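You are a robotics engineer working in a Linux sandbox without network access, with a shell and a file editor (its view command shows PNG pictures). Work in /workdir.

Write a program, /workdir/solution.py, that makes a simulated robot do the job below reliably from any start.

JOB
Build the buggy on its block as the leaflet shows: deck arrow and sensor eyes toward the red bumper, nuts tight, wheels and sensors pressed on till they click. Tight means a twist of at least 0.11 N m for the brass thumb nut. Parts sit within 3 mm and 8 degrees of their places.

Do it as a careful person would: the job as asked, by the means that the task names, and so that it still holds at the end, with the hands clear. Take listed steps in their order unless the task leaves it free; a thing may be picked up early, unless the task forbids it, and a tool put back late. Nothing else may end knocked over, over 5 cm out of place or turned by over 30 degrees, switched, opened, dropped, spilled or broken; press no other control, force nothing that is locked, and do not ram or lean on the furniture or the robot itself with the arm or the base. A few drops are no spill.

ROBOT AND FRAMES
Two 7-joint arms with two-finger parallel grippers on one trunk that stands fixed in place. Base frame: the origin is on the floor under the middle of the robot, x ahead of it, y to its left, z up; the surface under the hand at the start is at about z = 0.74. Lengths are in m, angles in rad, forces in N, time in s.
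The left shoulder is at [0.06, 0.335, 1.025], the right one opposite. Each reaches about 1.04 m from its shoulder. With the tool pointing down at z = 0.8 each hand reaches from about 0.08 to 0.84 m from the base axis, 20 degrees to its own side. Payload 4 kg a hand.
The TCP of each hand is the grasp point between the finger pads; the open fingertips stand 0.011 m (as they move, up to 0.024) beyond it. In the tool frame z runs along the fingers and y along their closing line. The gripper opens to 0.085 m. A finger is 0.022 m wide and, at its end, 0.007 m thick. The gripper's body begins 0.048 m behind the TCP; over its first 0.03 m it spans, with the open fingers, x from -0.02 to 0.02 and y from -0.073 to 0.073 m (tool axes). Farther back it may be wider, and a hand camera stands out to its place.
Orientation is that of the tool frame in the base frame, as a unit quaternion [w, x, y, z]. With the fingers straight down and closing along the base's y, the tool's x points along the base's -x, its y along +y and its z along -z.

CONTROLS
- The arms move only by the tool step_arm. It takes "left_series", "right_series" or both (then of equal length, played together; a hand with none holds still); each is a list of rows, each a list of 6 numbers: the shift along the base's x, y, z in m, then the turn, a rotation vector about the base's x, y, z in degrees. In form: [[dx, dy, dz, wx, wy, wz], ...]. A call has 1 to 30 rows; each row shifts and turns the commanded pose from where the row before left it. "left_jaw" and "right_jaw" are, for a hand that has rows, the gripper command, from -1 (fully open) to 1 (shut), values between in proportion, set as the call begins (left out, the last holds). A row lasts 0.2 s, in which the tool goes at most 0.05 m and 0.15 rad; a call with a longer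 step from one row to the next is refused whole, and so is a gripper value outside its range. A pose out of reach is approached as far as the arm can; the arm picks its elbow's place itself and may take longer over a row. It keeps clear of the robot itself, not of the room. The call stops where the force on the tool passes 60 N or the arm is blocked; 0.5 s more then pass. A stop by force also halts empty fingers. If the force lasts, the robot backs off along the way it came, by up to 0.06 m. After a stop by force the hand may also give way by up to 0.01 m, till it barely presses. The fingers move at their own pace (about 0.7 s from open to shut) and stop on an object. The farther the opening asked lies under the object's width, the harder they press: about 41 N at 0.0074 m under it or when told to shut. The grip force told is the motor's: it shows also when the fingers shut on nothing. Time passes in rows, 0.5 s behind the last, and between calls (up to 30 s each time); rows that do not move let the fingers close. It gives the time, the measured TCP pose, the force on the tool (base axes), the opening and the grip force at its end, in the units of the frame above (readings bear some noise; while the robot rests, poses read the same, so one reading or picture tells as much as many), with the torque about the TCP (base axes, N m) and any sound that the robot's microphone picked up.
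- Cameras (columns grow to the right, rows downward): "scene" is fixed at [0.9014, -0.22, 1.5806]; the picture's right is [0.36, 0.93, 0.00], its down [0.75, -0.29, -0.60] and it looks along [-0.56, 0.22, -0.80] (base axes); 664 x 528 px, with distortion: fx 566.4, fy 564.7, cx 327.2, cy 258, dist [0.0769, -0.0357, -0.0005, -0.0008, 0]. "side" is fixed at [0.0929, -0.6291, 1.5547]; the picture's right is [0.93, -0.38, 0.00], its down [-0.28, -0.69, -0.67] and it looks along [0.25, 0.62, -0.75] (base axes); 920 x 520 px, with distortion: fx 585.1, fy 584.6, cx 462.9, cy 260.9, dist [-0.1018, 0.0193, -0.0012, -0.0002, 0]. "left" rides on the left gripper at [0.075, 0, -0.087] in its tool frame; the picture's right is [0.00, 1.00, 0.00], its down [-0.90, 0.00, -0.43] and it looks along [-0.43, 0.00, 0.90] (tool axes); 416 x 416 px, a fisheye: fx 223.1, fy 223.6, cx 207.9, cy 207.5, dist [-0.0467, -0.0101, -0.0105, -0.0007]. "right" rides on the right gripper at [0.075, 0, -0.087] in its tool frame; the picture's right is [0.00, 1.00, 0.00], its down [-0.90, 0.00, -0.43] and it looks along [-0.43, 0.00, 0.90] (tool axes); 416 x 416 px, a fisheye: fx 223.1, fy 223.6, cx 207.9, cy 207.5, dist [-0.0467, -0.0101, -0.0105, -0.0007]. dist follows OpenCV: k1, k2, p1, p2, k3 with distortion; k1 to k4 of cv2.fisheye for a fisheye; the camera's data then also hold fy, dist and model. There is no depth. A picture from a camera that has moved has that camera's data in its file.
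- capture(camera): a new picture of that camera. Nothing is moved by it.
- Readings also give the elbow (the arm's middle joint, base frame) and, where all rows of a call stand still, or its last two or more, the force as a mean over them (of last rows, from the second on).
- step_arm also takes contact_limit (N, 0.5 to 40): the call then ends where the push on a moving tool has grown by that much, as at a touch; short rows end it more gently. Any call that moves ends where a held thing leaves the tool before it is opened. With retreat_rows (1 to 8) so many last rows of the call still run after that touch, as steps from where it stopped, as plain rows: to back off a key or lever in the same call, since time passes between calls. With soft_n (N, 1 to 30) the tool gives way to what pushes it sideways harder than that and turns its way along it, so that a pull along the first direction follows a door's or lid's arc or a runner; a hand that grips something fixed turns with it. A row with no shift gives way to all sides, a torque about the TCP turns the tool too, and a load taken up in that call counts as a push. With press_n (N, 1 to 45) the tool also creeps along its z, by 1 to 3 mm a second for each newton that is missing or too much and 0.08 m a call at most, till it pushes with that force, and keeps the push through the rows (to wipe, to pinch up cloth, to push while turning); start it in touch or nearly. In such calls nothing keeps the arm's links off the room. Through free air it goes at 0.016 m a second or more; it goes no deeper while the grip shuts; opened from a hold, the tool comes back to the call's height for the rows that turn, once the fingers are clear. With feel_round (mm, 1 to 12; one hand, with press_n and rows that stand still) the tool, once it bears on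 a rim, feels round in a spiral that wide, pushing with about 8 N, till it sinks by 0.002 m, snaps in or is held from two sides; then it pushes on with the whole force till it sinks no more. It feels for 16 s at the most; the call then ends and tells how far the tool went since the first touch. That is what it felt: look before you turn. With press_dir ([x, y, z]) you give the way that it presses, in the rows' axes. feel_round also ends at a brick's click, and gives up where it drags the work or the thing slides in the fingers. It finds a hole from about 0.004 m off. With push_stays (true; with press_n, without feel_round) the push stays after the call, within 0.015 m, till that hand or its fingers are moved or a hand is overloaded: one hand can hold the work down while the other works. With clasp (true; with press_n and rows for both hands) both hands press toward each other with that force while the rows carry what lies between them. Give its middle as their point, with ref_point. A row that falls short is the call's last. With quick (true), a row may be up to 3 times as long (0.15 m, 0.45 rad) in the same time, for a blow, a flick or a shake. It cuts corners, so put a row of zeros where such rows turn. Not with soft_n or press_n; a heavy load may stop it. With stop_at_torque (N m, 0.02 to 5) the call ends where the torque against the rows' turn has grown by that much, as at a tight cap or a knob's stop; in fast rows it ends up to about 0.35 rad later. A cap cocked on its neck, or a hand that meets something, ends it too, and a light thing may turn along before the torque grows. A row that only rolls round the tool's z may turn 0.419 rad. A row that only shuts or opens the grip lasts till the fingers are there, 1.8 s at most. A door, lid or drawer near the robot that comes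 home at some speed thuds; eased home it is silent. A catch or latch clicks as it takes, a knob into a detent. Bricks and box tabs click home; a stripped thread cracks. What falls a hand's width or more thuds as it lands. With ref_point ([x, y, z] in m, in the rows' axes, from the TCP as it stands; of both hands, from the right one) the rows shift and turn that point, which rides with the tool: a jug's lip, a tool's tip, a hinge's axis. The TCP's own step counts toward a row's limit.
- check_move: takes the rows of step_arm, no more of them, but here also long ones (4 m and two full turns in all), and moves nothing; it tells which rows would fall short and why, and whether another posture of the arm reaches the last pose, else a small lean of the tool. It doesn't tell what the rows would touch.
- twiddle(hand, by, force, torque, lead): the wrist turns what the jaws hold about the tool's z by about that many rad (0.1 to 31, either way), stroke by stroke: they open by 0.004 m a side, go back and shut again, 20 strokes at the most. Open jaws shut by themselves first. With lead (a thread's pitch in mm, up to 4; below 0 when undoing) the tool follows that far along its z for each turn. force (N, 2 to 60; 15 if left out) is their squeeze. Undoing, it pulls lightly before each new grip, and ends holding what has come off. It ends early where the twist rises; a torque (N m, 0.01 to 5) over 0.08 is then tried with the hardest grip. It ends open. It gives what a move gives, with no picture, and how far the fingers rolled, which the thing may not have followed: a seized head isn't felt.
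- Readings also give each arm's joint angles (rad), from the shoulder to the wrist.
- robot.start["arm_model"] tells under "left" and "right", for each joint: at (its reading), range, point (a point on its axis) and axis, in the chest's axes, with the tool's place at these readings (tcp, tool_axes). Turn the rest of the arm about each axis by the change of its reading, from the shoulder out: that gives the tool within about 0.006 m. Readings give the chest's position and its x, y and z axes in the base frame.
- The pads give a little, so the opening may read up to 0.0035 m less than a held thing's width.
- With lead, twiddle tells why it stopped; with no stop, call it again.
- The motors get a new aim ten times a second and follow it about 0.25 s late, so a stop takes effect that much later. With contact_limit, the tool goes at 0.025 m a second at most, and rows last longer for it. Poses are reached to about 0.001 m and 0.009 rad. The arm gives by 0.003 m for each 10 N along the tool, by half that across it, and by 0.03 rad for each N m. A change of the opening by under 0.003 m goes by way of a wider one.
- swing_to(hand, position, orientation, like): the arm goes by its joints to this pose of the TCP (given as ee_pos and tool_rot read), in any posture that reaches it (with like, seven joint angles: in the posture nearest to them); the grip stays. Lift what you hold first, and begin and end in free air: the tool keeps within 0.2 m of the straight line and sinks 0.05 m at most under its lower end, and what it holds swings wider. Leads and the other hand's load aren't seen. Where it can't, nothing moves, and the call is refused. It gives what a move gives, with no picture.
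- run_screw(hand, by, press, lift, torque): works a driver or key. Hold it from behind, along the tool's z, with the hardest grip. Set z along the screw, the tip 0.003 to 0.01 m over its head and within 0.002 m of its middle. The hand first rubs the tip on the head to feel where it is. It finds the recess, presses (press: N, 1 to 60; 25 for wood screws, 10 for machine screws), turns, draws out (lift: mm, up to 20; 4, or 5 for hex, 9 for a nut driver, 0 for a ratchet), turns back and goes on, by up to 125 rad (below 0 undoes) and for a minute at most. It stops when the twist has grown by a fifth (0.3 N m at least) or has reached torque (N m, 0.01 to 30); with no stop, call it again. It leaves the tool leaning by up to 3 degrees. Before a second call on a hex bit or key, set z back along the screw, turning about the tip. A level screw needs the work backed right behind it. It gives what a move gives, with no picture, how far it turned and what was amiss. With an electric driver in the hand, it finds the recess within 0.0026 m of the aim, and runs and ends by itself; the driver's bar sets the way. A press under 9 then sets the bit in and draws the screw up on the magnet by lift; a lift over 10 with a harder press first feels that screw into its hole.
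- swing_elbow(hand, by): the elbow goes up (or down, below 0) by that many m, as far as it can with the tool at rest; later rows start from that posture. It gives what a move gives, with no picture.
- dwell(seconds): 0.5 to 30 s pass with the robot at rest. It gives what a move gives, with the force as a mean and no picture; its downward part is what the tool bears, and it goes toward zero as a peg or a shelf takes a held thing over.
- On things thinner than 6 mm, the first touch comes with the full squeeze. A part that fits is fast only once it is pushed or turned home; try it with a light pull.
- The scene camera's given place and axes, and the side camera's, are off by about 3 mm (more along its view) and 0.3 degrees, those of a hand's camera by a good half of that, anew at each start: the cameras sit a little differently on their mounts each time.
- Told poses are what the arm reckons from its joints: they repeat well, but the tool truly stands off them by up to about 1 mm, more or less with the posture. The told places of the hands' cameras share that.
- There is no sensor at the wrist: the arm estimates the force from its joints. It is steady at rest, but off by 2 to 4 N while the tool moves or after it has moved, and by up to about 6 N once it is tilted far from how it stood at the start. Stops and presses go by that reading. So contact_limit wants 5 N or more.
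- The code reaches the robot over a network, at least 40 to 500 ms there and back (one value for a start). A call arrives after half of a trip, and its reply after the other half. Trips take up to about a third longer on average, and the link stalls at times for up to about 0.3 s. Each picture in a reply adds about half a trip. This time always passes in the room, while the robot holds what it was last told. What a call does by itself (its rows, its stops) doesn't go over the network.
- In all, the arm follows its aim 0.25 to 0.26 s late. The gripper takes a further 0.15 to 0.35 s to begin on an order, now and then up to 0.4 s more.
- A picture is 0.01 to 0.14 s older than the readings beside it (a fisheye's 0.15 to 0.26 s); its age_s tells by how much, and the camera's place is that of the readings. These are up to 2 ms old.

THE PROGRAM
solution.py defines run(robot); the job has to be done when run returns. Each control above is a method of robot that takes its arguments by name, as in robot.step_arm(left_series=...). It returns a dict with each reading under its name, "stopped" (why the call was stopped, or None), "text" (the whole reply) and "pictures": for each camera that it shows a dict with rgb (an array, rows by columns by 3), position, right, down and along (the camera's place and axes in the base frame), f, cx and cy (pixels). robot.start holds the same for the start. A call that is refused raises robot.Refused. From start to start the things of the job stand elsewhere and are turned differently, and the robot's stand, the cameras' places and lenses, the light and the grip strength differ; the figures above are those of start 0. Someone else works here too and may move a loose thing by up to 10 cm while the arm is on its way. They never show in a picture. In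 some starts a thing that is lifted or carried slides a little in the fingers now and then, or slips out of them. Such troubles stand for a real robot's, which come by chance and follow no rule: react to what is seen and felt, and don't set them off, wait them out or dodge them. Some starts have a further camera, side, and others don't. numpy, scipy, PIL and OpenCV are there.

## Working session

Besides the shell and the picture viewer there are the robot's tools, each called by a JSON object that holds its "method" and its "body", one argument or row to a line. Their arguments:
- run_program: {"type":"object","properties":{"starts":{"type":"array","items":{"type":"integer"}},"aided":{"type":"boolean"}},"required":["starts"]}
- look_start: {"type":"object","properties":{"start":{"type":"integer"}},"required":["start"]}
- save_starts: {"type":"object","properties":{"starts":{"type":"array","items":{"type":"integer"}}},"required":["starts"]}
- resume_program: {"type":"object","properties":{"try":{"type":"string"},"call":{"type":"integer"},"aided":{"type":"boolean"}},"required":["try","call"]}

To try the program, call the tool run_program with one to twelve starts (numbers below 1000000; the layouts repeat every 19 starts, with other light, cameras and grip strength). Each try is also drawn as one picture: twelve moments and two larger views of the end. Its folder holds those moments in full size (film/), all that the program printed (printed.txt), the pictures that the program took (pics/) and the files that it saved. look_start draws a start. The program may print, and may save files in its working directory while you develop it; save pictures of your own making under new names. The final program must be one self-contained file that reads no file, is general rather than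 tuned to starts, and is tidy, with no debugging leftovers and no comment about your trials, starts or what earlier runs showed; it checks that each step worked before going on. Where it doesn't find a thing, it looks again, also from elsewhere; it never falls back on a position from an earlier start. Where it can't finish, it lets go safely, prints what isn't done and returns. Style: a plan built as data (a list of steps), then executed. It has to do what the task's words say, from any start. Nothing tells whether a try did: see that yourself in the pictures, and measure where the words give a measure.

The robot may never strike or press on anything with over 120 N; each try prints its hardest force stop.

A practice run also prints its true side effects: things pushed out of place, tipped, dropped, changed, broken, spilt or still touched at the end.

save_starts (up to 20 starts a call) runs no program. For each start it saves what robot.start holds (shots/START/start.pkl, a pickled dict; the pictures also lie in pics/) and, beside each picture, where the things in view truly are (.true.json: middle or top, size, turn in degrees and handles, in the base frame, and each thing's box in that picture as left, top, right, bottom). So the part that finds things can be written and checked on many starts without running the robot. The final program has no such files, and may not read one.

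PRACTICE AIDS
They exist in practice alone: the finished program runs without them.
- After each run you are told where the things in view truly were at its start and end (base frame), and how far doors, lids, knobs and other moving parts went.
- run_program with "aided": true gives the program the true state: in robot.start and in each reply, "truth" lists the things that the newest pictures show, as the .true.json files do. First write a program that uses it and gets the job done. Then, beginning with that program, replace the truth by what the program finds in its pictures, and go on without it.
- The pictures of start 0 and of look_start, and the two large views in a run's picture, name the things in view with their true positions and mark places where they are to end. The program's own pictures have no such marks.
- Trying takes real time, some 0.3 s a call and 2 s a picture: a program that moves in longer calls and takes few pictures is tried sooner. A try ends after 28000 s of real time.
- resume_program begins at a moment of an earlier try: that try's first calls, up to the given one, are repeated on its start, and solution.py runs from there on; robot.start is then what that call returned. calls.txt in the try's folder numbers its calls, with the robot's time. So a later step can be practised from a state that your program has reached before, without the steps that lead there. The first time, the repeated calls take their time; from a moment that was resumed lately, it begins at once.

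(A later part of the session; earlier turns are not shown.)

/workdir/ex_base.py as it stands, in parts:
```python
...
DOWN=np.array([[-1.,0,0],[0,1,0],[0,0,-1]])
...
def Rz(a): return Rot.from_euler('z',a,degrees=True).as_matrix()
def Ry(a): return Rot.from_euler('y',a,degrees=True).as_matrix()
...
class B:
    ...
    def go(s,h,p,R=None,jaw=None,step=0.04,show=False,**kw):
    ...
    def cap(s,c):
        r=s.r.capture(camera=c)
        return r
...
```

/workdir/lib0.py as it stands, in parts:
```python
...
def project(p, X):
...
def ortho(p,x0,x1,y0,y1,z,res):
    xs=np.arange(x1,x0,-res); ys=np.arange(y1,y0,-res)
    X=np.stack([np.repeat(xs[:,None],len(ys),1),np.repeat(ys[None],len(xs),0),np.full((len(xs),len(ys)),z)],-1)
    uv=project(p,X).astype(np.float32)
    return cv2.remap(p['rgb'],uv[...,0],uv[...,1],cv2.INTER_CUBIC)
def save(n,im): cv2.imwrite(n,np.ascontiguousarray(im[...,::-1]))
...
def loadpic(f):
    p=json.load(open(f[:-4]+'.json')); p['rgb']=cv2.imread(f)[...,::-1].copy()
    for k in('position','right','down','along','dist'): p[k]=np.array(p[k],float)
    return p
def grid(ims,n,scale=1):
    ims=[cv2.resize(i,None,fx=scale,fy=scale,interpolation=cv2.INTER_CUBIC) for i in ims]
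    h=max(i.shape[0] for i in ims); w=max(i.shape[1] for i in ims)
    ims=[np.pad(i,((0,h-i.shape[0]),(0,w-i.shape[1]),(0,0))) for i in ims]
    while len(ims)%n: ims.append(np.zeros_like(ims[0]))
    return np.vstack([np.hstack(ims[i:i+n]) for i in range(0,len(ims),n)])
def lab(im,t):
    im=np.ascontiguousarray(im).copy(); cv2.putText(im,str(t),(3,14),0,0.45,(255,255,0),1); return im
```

{"method": "run_program", "body": {
  "starts": [0],
  "aided": true
}}

```text
start 0: the program ran to its end; ended at 93 s after 65 calls; force stops 0; side effects: none; picture: runs/003_start0/film.png
truly, at the start (base frame, m): purple drive battery middle [0.343, 0.095, 0.757], turned -138.0 degrees; yellow gear motor middle [0.361, 0.209, 0.759], turned 90.0 degrees; white deck spacer middle [0.279, -0.005, 0.759], turned 147.0 degrees; yellow gear motor middle [0.429, 0.209, 0.759], turned 90.0 degrees; white deck spacer middle [0.231, -0.103, 0.759], turned 84.0 degrees; yellow gear motor middle [0.361, 0.315, 0.759], turned -90.0 degrees; white deck spacer middle [0.508, -0.073, 0.759], turned 5.0 degrees; yellow gear motor middle [0.429, 0.315, 0.759], turned -90.0 degrees; white deck spacer middle [0.402, 0.155, 0.759], turned -139.0 degrees; orange buggy deck middle [0.39, -0.202, 0.776], turned -90.0 degrees; white-rimmed road wheel middle [0.512, 0.216, 0.778], turned -90.0 degrees; white-rimmed road wheel middle [0.512, 0.311, 0.778], turned -90.0 degrees; white-rimmed road wheel middle [0.512, -0.154, 0.778], turned -90.0 degrees; white-rimmed road wheel middle [0.512, -0.249, 0.778], turned -90.0 degrees; brass thumb nut middle [0.597, -0.124, 0.745], turned 77.0 degrees; brass thumb nut middle [0.244, -0.305, 0.753], turned 5.0 degrees
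truly, at the end (base frame, m): purple drive battery middle [0.343, 0.095, 0.757], turned -138.0 degrees; yellow gear motor middle [0.361, 0.209, 0.759], turned 90.0 degrees; white deck spacer middle [0.279, -0.005, 0.759], turned 147.0 degrees; yellow gear motor middle [0.429, 0.209, 0.759], turned 90.0 degrees; white deck spacer middle [0.231, -0.103, 0.759], turned 84.0 degrees; yellow gear motor middle [0.361, 0.315, 0.759], turned -90.0 degrees; white deck spacer middle [0.508, -0.073, 0.759], turned 5.0 degrees; yellow gear motor middle [0.429, 0.315, 0.759], turned -90.0 degrees; white deck spacer middle [0.402, 0.155, 0.759], turned -139.0 degrees; orange buggy deck middle [0.39, -0.202, 0.776], turned -90.0 degrees; white-rimmed road wheel middle [0.512, 0.216, 0.778], turned -90.0 degrees; white-rimmed road wheel middle [0.512, 0.311, 0.778], turned -90.0 degrees; white-rimmed road wheel middle [0.512, -0.154, 0.778], turned -90.0 degrees; white-rimmed road wheel middle [0.512, -0.249, 0.778], turned -90.0 degrees; brass thumb nut middle [0.597, -0.124, 0.745], turned 77.0 degrees; brass thumb nut middle [0.244, -0.305, 0.753], turned 5.0 degrees
eft [0.72 0.21 0.93] -> [0.7199, 0.2103, 0.9296] [2.0, 0.3, -0.9] 0.0852
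left [0.5  0.15 1.  ] -> [0.5002, 0.1515, 1.0001] [1.8, 0.6, -1.3] 0.0852
left [0.48 0.08 0.86] -> [0.4809, 0.0793, 0.8596] [0.9, -0.3, -0.4] 0.0852
left [0.48 0.03 0.86] -> [0.4792, 0.0302, 0.8595] [0.3, 0.6, 1.0] 0.0852
left [ 0.48 -0.03  0.86] -> [0.481, -0.0302, 0.8604] [-0.1, 2.1, 0.1] 0.0852
left [0.43 0.21 0.83] -> [0.4287, 0.2103, 0.8298] [1.7, -0.4, -1.0] 0.0852
left [0.46 0.26 0.84] -> [0.4602, 0.2602, 0.8402] [1.3, 1.2, -0.3] 0.0852
left [0.36 0.26 0.84] -> [0.3598, 0.2594, 0.8403] [1.2, -0.2, 0.7] 0.0852
left [0.4625 0.216  0.8582] -> [0.4639, 0.2158, 0.8587] [1.2, -0.8, -1.6] 0.0852
left [0.3637 0.08   0.8656] -> [0.3629, 0.0801, 0.8652] [1.3, 1.0, -0.6] 0.0852
left [0.42 0.2  0.92] -> [0.4194, 0.1997, 0.9189] [1.2, 1.2, 0.4] 0.0852
left [0.42   0.1763 0.8656] -> [0.4184, 0.1775, 0.8701] [3.6, -0.9, -0.4] 0.0852
left [0.42   0.3328 0.8569] -> [0.4169, 0.1809, 0.8701] [1.4, -1.9, -1.3] 0.0852
left [0.42 0.3  0.95] -> [0.4168, 0.2198, 0.8973] [1.7, -1.7, -0.2] 0.0852
left [0.45 0.35 1.05] -> [0.4497, 0.3502, 1.0501] [1.4, 0.8, 0.6] 0.0852
right [ 0.45 -0.25  0.95] -> [0.4499, -0.2497, 0.9499] [1.3, 2.6, 0.4] 0.0852
right [ 0.44 -0.26  0.83] -> [0.4398, -0.2606, 0.8297] [0.7, 2.2, 0.4] 0.0852
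right [ 0.44 -0.16  0.83] -> [0.4402, -0.1593, 0.8302] [1.5, 2.3, -1.5] 0.0852
right [ 0.34 -0.25  0.82] -> [0.34, -0.2512, 0.8203] [0.6, 1.0, -0.2] 0.0852
right [ 0.29 -0.06  0.85] -> [0.2899, -0.0591, 0.8498] [-0.7, 2.4, -1.4] 0.0852
right [0.33 0.05 0.83] -> [0.3309, 0.0501, 0.8297] [0.6, 0.6, 0.2] 0.0852
right [ 0.4  -0.2   0.95] -> [0.3991, -0.2015, 0.9498] [0.2, 1.1, 0.6] 0.0852
right [ 0.6  -0.32  0.9 ] -> [0.6003, -0.3194, 0.8998] [1.3, 2.2, -1.5] 0.0852
right [ 0.63 -0.31  0.78] -> [0.6292, -0.3103, 0.78] [0.3, 1.7, 0.1] 0.0852
right [ 0.585  -0.3242  0.8007] -> [0.5855, -0.3239, 0.7999] [0.6, 1.2, -0.5] 0.0852
right [ 0.5  -0.32  0.9 ] -> [0.5, -0.3208, 0.9002] [0.9, 1.4, 0.6] 0.0852
right [ 0.24   -0.1236  0.8346] -> [0.2957, -0.1649, 0.8488] [-1.5, -0.3, -0.7] 0.0852
right [ 0.42   -0.1027  0.8504] -> [0.4199, -0.1021, 0.8497] [-0.2, 0.8, -0.4] 0.0852
right [ 0.39   -0.3251  0.8217] -> [0.3899, -0.326, 0.8224] [-0.7, 0.0, -0.8] 0.0852
right [ 0.275  -0.2863  0.805 ] -> [0.2749, -0.2862, 0.8047] [-0.7, 1.2, -0.5] 0.0852
right [ 0.5  -0.35  0.95] -> [0.5004, -0.3494, 0.9503] [1.1, 1.0, -0.4] 0.0852
right [ 0.5  -0.35  1.  ] -> [0.5006, -0.3498, 1.0001] [1.2, 1.3, -0.8] 0.0852
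```

```bash
cd /workdir; cat >> lib0.py <<'EOF'
def pinhole(p,target=None,fov=60,n=600,up=None,uv=None):
    """re-render a picture as a pinhole view toward target"""
    if uv is not None: a=ray(p,uv)
    else: a=np.asarray(target,float)-p['position']
    a=a/np.linalg.norm(a)
    dn=p['down'] if up is None else -np.asarray(up,float)
    r=np.cross(dn,a); r/=np.linalg.norm(r); dn=np.cross(a,r)
    t=np.tan(np.radians(fov/2)); g=(np.arange(n)-(n-1)/2)/(n/2)*t
    X=p['position']+a+g[None,:,None]*r+g[:,None,None]*dn
    m=project(p,X).astype(np.float32)
    return cv2.remap(p['rgb'],m[...,0],m[...,1],cv2.INTER_CUBIC)
def ray(p,uv):
    uv=np.asarray(uv,float); sh=uv.shape[:-1]; uv=uv.reshape(-1,1,2)
    K=np.array([[p['f'],0,p['cx']],[0,p.get('fy',p['f']),p['cy']],[0,0,1]])
    if p.get('model')=='fisheye': n=cv2.fisheye.undistortPoints(uv,K,np.asarray(p['dist'],float)[:4])
    else: n=cv2.undistortPoints(uv,K,np.asarray(p['dist'],float))
    n=n.reshape(-1,2); d=n[:,:1]*p['right']+n[:,1:]*p['down']+p['along']
    return (d/np.linalg.norm(d,axis=1,keepdims=True)).reshape(sh+(3,))
EOF
python3 -c "
from lib0 import *
fs=sorted(glob.glob('runs/003_start0/pics/*.png'))[4:]
print([f[-13:] for f in fs])
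ps=[loadpic(f) for f in fs]
ims=[lab(pinhole(p,uv=uv,fov=95,n=780,up=(0,0,1)),f[-13:]) for p,f,uv in [(ps[i],fs[i],(208,170)) for i in (0,2,3,5)]]
save('v/a.png',grid(ims,2))
"
```

```text
['/003_left.png', '/006_left.png', '/008_left.png', '/010_left.png', '/013_left.png', '/015_left.png', '/019_left.png', '/021_left.png', '/023_left.png', '/026_left.png', '/028_left.png', '/030_left.png', '/033_left.png', '/035_left.png', '/039_left.png', '/042_left.png', '048_right.png', '050_right.png', '053_right.png', '055_right.png', '058_right.png', '063_right.png', '066_right.png', '069_right.png', '072_right.png', '074_right.png', '077_right.png']
```

View /workdir/v/a.png

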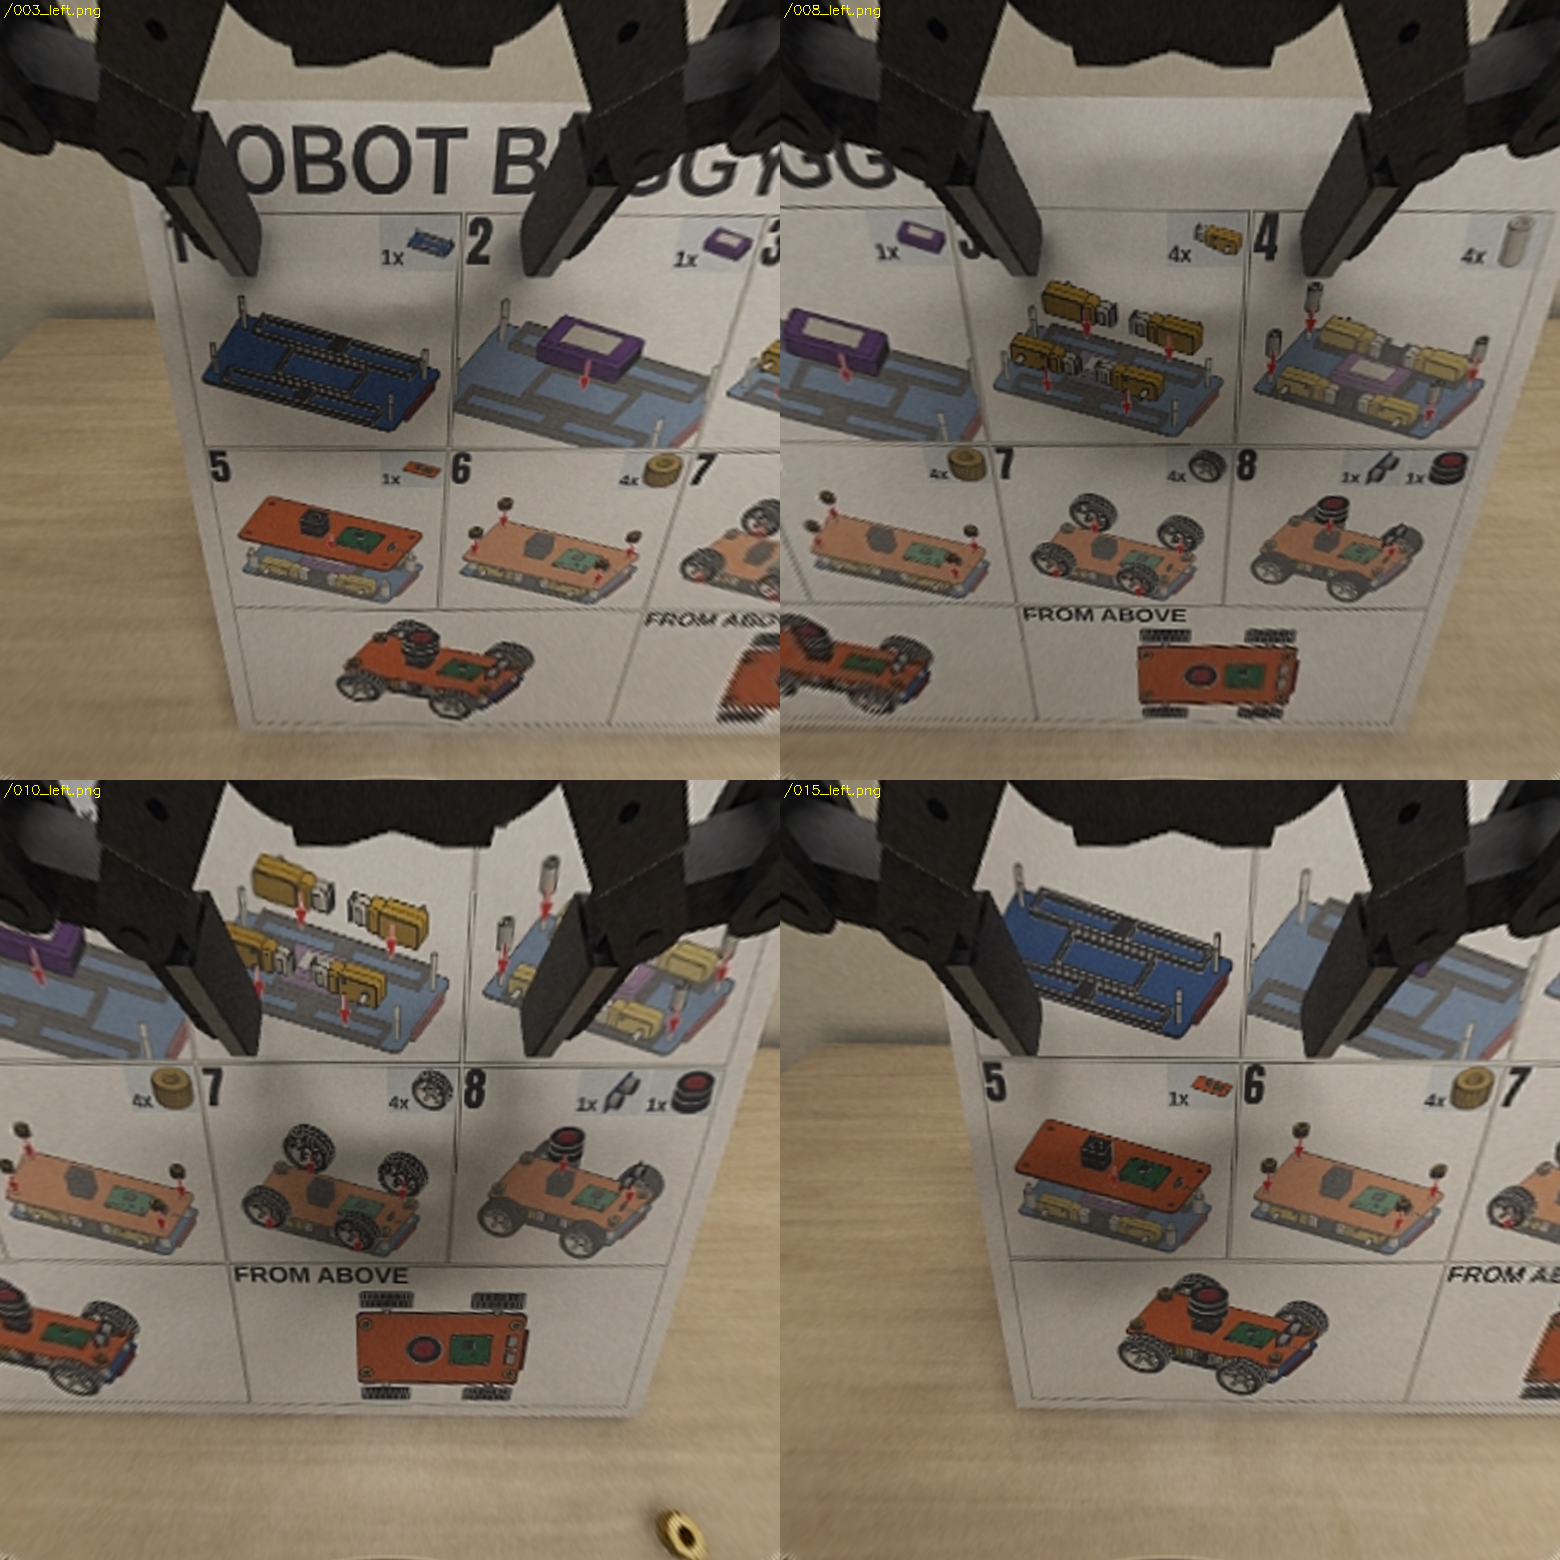

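```bash
cd /workdir; python3 -c "
from lib0 import *
P=lambda n: loadpic(glob.glob('runs/003_start0/pics/%03d_*.png'%n)[0])
L=[(19,(0.42,0.08,0.79),70),(23,(0.42,-0.02,0.79),70),(26,(0.36,0.209,0.76),45),(28,(0.40,0.26,0.76),80),(33,(0.512,0.216,0.778),35),(35,(0.42,0.06,0.78),65)]
save('v/a.png',grid([lab(pinhole(P(n),t,f,520,up=(1,0,0.5)),n) for n,t,f in L],3))
L=[(48,(0.39,-0.26,0.77),55),(53,(0.275,-0.25,0.76),30),(55,(0.24,-0.055,0.78),50),(63,(0.585,-0.305,0.755),35),(66,(0.585,-0.305,0.755),30),(69,(0.24,-0.055,0.77),30),(72,(0.42,-0.04,0.78),50),(74,(0.39,-0.25,0.77),45),(77,(0.275,-0.25,0.76),25)]
save('v/b.png',grid([lab(pinhole(P(n),t,f,480,up=(1,0,0.5) if n<64 else (0,0,1)),n) for n,t,f in L],3))
"
```

```text
(no output)
```

View /workdir/v/a.png

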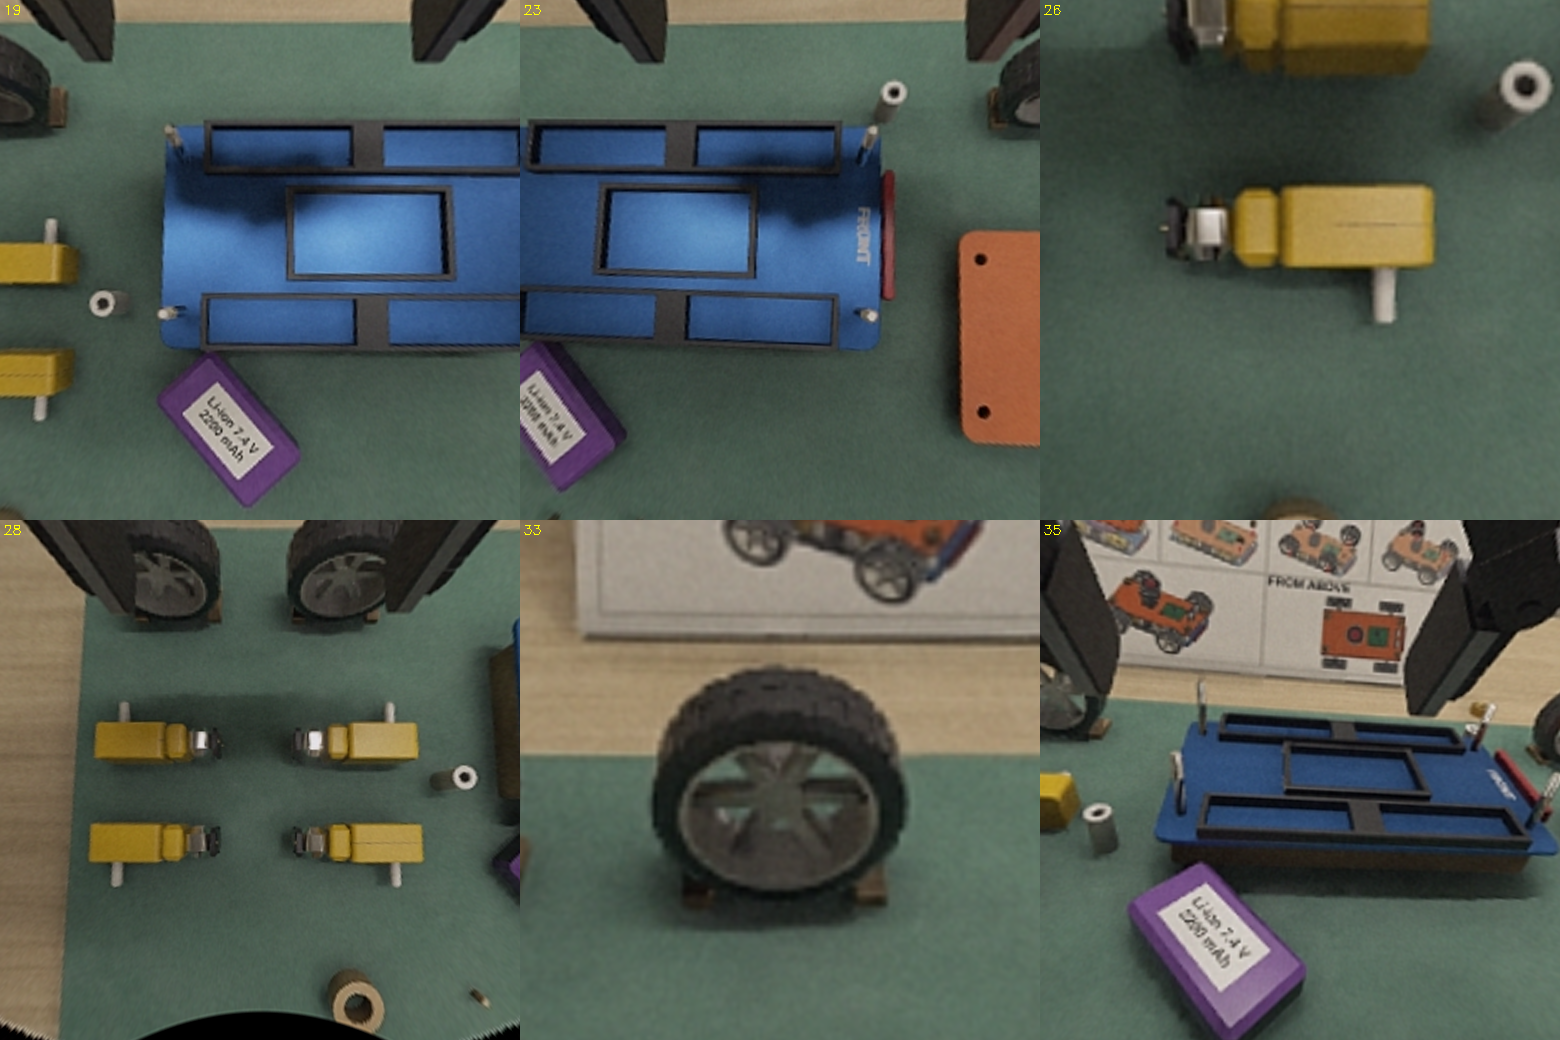

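View /workdir/v/b.png

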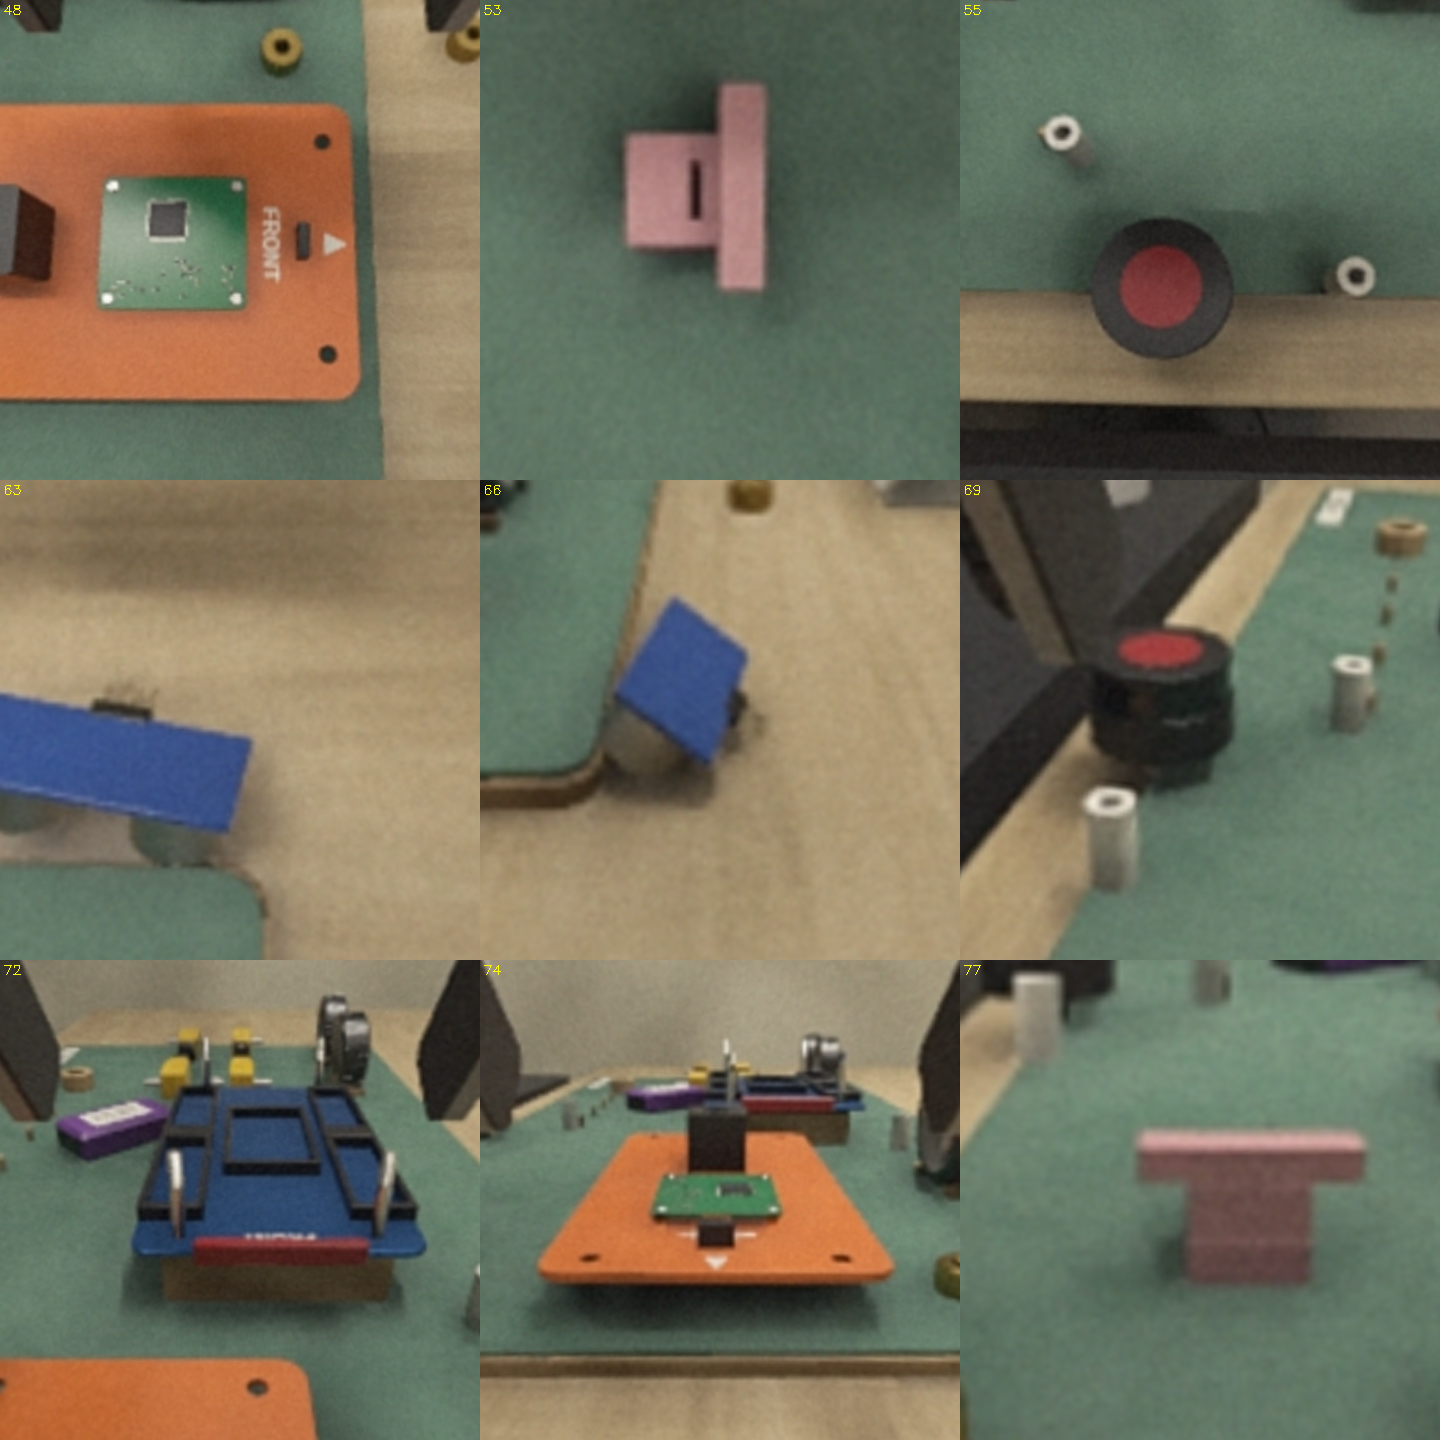

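```bash
cd /workdir; cat >> lib0.py <<'EOF'
def ortho_ax(p,x0,x1,y0,y1,z,res,tick=0.01):
    im=ortho(p,x0,x1,y0,y1,z,res).copy()
    for x in np.arange(np.ceil(x0/tick)*tick,x1,tick):
        r=int(round((x1-x)/res)); cv2.line(im,(0,r),(8,r),(255,255,0),1); cv2.putText(im,'%d'%round(x*1000),(10,r+4),0,0.35,(255,255,0),1)
    for y in np.arange(np.ceil(y0/tick)*tick,y1,tick):
        c=int(round((y1-y)/res)); cv2.line(im,(c,0),(c,8),(255,255,0),1); cv2.putText(im,'%d'%round(y*1000),(c-10,20),0,0.35,(255,255,0),1)
    return im
def tri(obs):
    A=np.zeros((3,3)); b=np.zeros(3)
    for p,uv in obs:
        d=ray(p,uv); M=np.eye(3)-np.outer(d,d); A+=M; b+=M@p['position']
    X=np.linalg.solve(A,b)
    return X,[float(np.round(np.linalg.norm(project(p,X[None])[0]-uv),2)) for p,uv in obs]
def sweep(ps,x,y,half,zs,res=0.0004):
    """height at which a patch agrees best between views"""
    out=[]
    for z in zs:
        o=[ortho(p,x-half[0],x+half[0],y-half[1],y+half[1],z,res).astype(float) for p in ps]
        o=[cv2.GaussianBlur(a,(0,0),1)-cv2.GaussianBlur(a,(0,0),5) for a in o]
        o=[a/np.sqrt((a*a).sum()) for a in o]
        out.append(np.mean([(o[i]*o[j]).sum() for i in range(len(o)) for j in range(i)]))
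    i=int(np.argmax(out)); return round(float(zs[i]),4),round(float(out[i]),2)
EOF
python3 -c "
from lib0 import *
P=lambda n: loadpic(glob.glob('runs/003_start0/pics/%03d_*.png'%n)[0])
zs=np.arange(0.745,0.83,0.0002)
print('FRONT',sweep([P(21),P(23),P(19)],0.44,-0.066,(0.012,0.005),zs))
print('div',sweep([P(21),P(23),P(19)],0.40,0.018,(0.004,0.014),zs))
print('bat label',sweep([P(21),P(23),P(19)],0.343,0.095,(0.012,0.012),zs))
print('deck front',sweep([P(48),P(50)],0.39,-0.268,(0.012,0.004),zs))
print('deck pcb',sweep([P(48),P(50)],0.39,-0.235,(0.012,0.012),zs))
print('deck block',sweep([P(48),P(50)],0.39,-0.187,(0.009,0.009),zs))
print('lidar',sweep([P(55),P(58)],0.24,-0.055,(0.013,0.013),zs))
save('v/a.png',np.vstack([ortho_ax(P(21),0.38,0.50,-0.1,0.14,z,0.00016) for z in (0.775,0.782)]))
"
```

```text
FRONT (0.7736, 0.69)
div (0.7774, 0.76)
bat label (0.7662, 0.91)
deck front (0.7666, 0.67)
deck pcb (0.7718, 0.73)
deck block (0.7924, 0.77)
lidar (0.784, 0.68)
```

View /workdir/v/a.png

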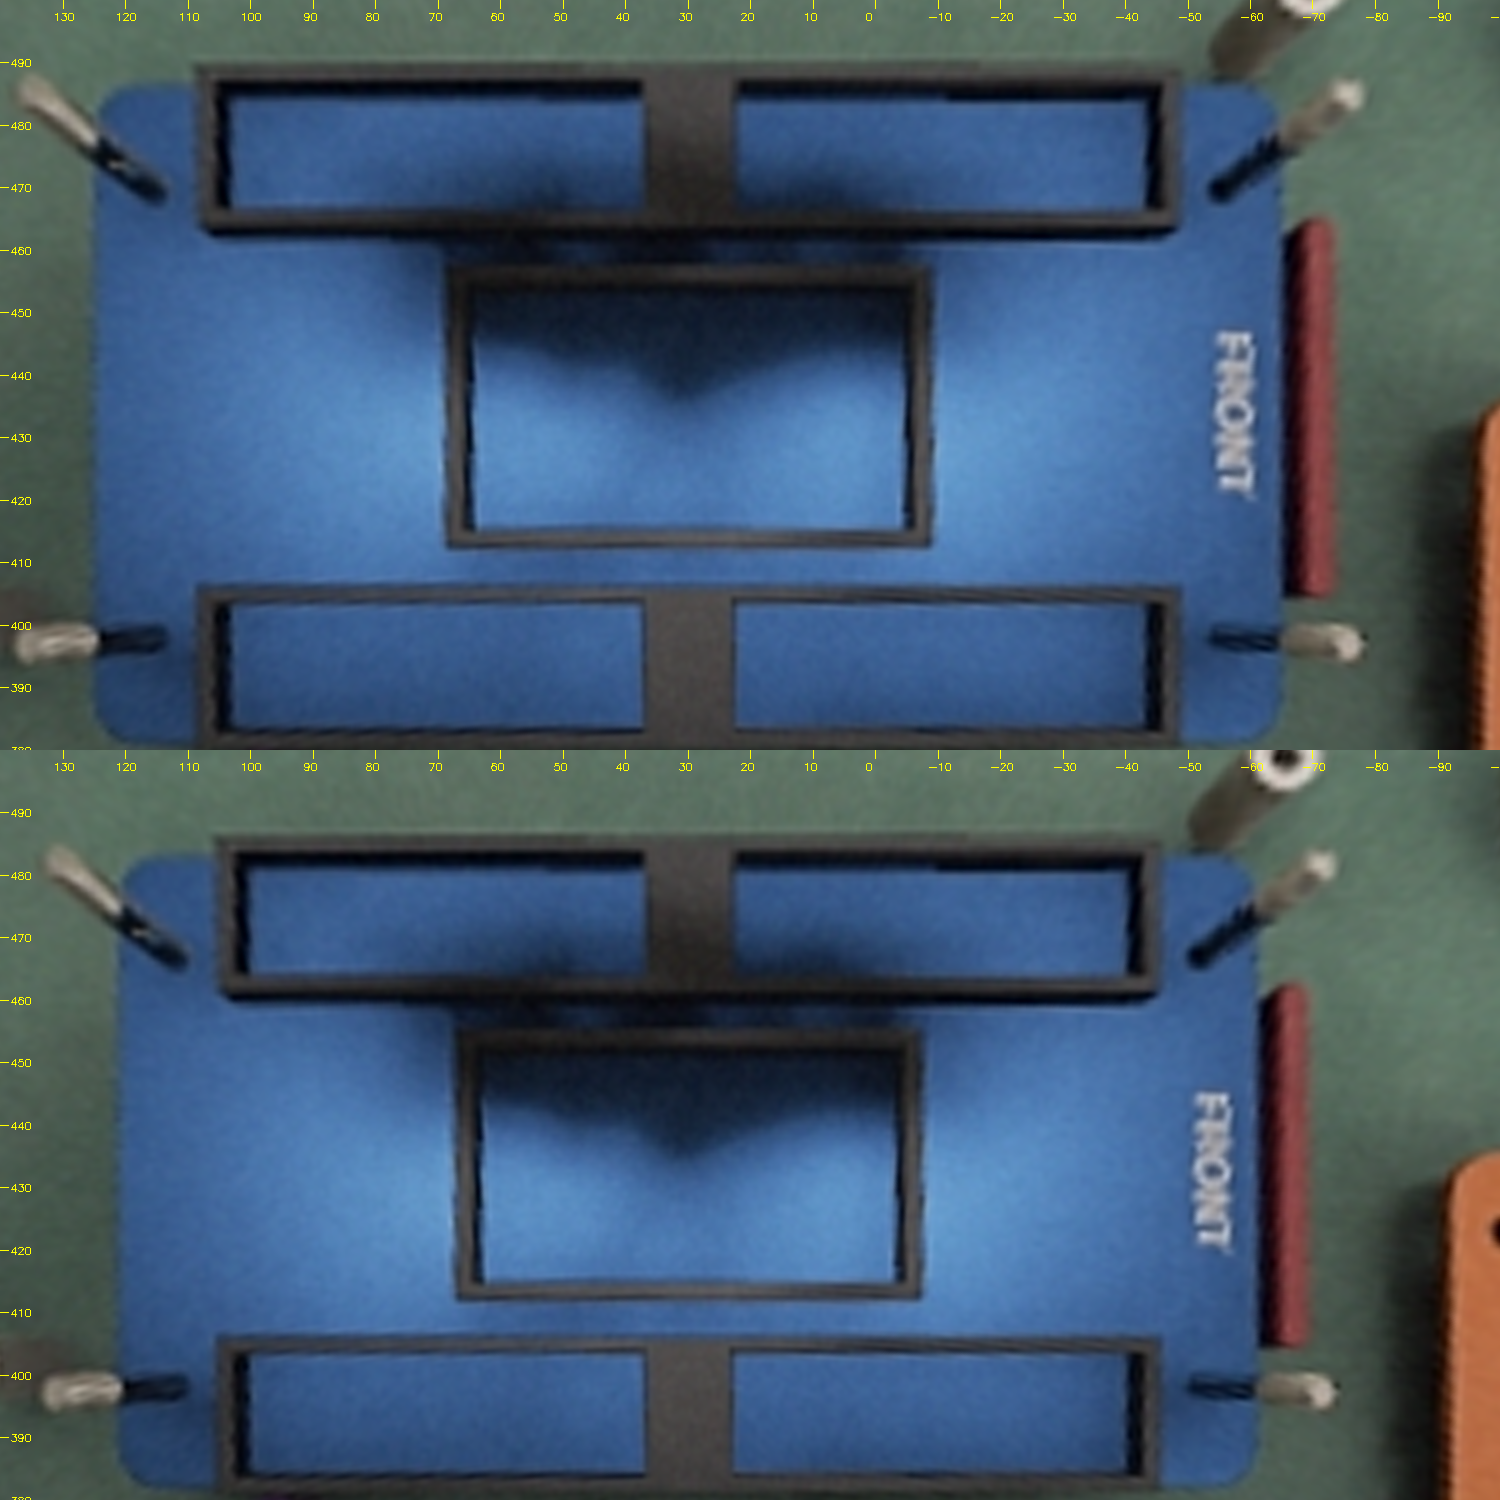

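```bash
cd /workdir; cat ex_base.py > solution.py; cat >> solution.py <<'EOF'
def run(robot):
    b=B(robot)
    def st(rows,**k):
        b.last=robot.step_arm(right_series=rows,**k); r=b.last
        print(len(rows),np.round(np.sum(rows,0),4).tolist(),k,'|',r['time'],r['right_ee_pos'],r['right_tool_rot'],r['right_ft_force'],r['right_grip_width'],r['right_finger_force'],r['stopped'])
    Z=[0]*6
    b.go('right',[0.45,-0.40,0.85],DOWN)
    for i in range(3): st([Z])
    for i in range(4): st([[0.0003,0,0,0,0,0]])
    for i in range(3): st([[-0.0003,0.0003,0,0,0,0]])
    for i in range(3): st([[0,0,-0.01,0,0,0]])
    for i in range(3): st([[0,0,0.01,0,0,0]])
    for j in (-0.5,0,0.5,0.7,1):
        st([Z],right_jaw=j)
    for j in (-1,-0.4,0.1,0.5,1):
        b.go('right',[0.45,-0.40,0.775],DOWN,jaw=j)
        st([[0,0,-0.002,0,0,0]]*15,contact_limit=6)
        print(b.last['text'][-700:] if j==-1 else '')
        st([Z,Z])
    b.go('right',[0.45,-0.40,0.9],DOWN)
    b.go('right',[0.42,-0.15,0.98],Rz(-90)@DOWN)
    b.go('left',[0.42,0.2,0.98],DOWN)
    b.go('left',[0.42,0.1,0.98],Rz(180-1)@DOWN)
    b.go('left',[0.42,0.03,1.0],Rz(270)@DOWN)
    b.go('left',[0.42,0.0,1.03],Rz(270)@Ry(-55)@DOWN)
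    b.cap('left')
    for j in (-1,-0.4,0.1,0.6):
        st([Z],right_jaw=j); b.cap('left'); b.cap('right')
    b.go('right',[0.42,-0.15,0.98],Rz(-180)@DOWN); b.cap('left')
    b.go('right',[0.42,-0.15,0.98],Rz(-270)@DOWN); b.cap('left')
EOF
```

```text
(no output)
```

{"method": "run_program", "body": {
  "starts": [0]
}}

```text
start 0: the program ran to its end; ended at 91 s after 60 calls; force stops 0; side effects: none; picture: runs/004_start0/film.png
truly, at the start (base frame, m): purple drive battery middle [0.343, 0.095, 0.757], turned -138.0 degrees; yellow gear motor middle [0.361, 0.209, 0.759], turned 90.0 degrees; white deck spacer middle [0.279, -0.005, 0.759], turned 147.0 degrees; yellow gear motor middle [0.429, 0.209, 0.759], turned 90.0 degrees; white deck spacer middle [0.231, -0.103, 0.759], turned 84.0 degrees; yellow gear motor middle [0.361, 0.315, 0.759], turned -90.0 degrees; white deck spacer middle [0.508, -0.073, 0.759], turned 5.0 degrees; yellow gear motor middle [0.429, 0.315, 0.759], turned -90.0 degrees; white deck spacer middle [0.402, 0.155, 0.759], turned -139.0 degrees; orange buggy deck middle [0.39, -0.202, 0.776], turned -90.0 degrees; white-rimmed road wheel middle [0.512, 0.216, 0.778], turned -90.0 degrees; white-rimmed road wheel middle [0.512, 0.311, 0.778], turned -90.0 degrees; white-rimmed road wheel middle [0.512, -0.154, 0.778], turned -90.0 degrees; white-rimmed road wheel middle [0.512, -0.249, 0.778], turned -90.0 degrees; brass thumb nut middle [0.597, -0.124, 0.745], turned 77.0 degrees; brass thumb nut middle [0.244, -0.305, 0.753], turned 5.0 degrees
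truly, at the end (base frame, m): purple drive battery middle [0.343, 0.095, 0.757], turned -138.0 degrees; yellow gear motor middle [0.361, 0.209, 0.759], turned 90.0 degrees; white deck spacer middle [0.279, -0.005, 0.759], turned 147.0 degrees; yellow gear motor middle [0.429, 0.209, 0.759], turned 90.0 degrees; white deck spacer middle [0.231, -0.103, 0.759], turned 84.0 degrees; yellow gear motor middle [0.361, 0.315, 0.759], turned -90.0 degrees; white deck spacer middle [0.508, -0.073, 0.759], turned 5.0 degrees; yellow gear motor middle [0.429, 0.315, 0.759], turned -90.0 degrees; white deck spacer middle [0.402, 0.155, 0.759], turned -139.0 degrees; orange buggy deck middle [0.39, -0.202, 0.776], turned -90.0 degrees; white-rimmed road wheel middle [0.512, 0.216, 0.778], turned -90.0 degrees; white-rimmed road wheel middle [0.512, 0.311, 0.778], turned -90.0 degrees; white-rimmed road wheel middle [0.512, -0.154, 0.778], turned -90.0 degrees; white-rimmed road wheel middle [0.512, -0.249, 0.778], turned -90.0 degrees; brass thumb nut middle [0.597, -0.124, 0.745], turned 77.0 degrees; brass thumb nut middle [0.244, -0.305, 0.753], turned 5.0 degrees
mit': 6} | 43.7 [0.4501, -0.4004, 0.762] [-0.002, 0.001, 1.0, 0.002] [-0.6, 2.4, 1.0] 0.0379 0.0 stopped in row 9 (right hand): the force on the tool changed by as much as was asked; the commanded pose now lies on the row's line, as far along as the tool got

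2 [0, 0, 0, 0, 0, 0] {} | 45.0 [0.4501, -0.4004, 0.762] [-0.001, 0.002, 1.0, 0.002] [-0.7, 2.1, 0.1] 0.0379 0.0 None
right [ 0.45  -0.4    0.775] -> [0.45, -0.4, 0.7751] [0.3, 1.2, 1.2] 0.0209
15 [0.0, 0.0, -0.03, 0.0, 0.0, 0.0] {'contact_limit': 6} | 49.1 [0.4493, -0.3996, 0.7633] [-0.002, 0.001, 1.0, 0.002] [0.5, 2.6, 0.3] 0.0209 0.0 stopped in row 9 (right hand): the force on the tool changed by as much as was asked; the commanded pose now lies on the row's line, as far along as the tool got

2 [0, 0, 0, 0, 0, 0] {} | 50.4 [0.4493, -0.3997, 0.7633] [-0.001, 0.002, 1.0, 0.002] [0.4, 2.6, -0.3] 0.0209 0.1 None
right [ 0.45  -0.4    0.775] -> [0.4506, -0.4, 0.7748] [1.1, 1.5, -0.2] 0.0
15 [0.0, 0.0, -0.03, 0.0, 0.0, 0.0] {'contact_limit': 6} | 54.5 [0.4504, -0.4003, 0.7633] [0.0, -0.003, 1.0, -0.004] [1.1, 1.9, -0.2] 0.0 33.2 stopped in row 8 (right hand): the force on the tool changed by as much as was asked; the commanded pose now lies on the row's line, as far along as the tool got

2 [0, 0, 0, 0, 0, 0] {} | 55.8 [0.4504, -0.4004, 0.7634] [0.0, -0.003, 1.0, -0.004] [0.7, 1.4, -0.4] 0.0 32.2 None
right [ 0.45 -0.4   0.9 ] -> [0.4494, -0.3997, 0.9007] [1.5, 1.5, -1.4] 0.0
right [ 0.42 -0.15  0.98] -> [0.43, -0.241, 0.9501] [0.2, 2.2, -1.5] 0.0
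left [0.42 0.2  0.98] -> [0.4197, 0.2001, 0.9803] [0.9, 0.7, -0.9] 0.0852
left [0.42 0.1  0.98] -> [0.4195, 0.0992, 0.9801] [1.2, -0.1, -0.5] 0.0852
left [0.42 0.03 1.  ] -> [0.4206, 0.0332, 1.0001] [1.2, 0.2, -0.1] 0.0852
left [0.42 0.   1.03] -> [0.4191, 0.0009, 1.0291] [2.2, -3.2, -0.9] 0.0852
1 [0, 0, 0, 0, 0, 0] {'right_jaw': -1} | 75.7 [0.4307, -0.2412, 0.9501] [0.0, 0.479, 0.878, 0.0] [1.3, 2.1, 0.0] 0.0852 0.0 None
1 [0, 0, 0, 0, 0, 0] {'right_jaw': -0.4} | 78.2 [0.4307, -0.2412, 0.9501] [0.0, 0.479, 0.878, 0.0] [0.6, 2.4, 0.0] 0.06 0.0 None
1 [0, 0, 0, 0, 0, 0] {'right_jaw': 0.1} | 80.8 [0.4307, -0.2412, 0.9501] [0.0, 0.479, 0.878, 0.0] [1.0, 2.7, -0.4] 0.0379 0.1 None
1 [0, 0, 0, 0, 0, 0] {'right_jaw': 0.6} | 83.5 [0.4307, -0.2412, 0.9501] [0.0, 0.479, 0.878, 0.0] [0.9, 2.4, -0.7] 0.0173 0.2 None
right [ 0.42 -0.15  0.98] -> [0.4303, -0.2423, 0.9502] [1.2, 2.2, -0.9] 0.0173
right [ 0.42 -0.15  0.98] -> [0.4211, -0.1483, 0.981] [0.0, 1.7, -0.8] 0.0173
```

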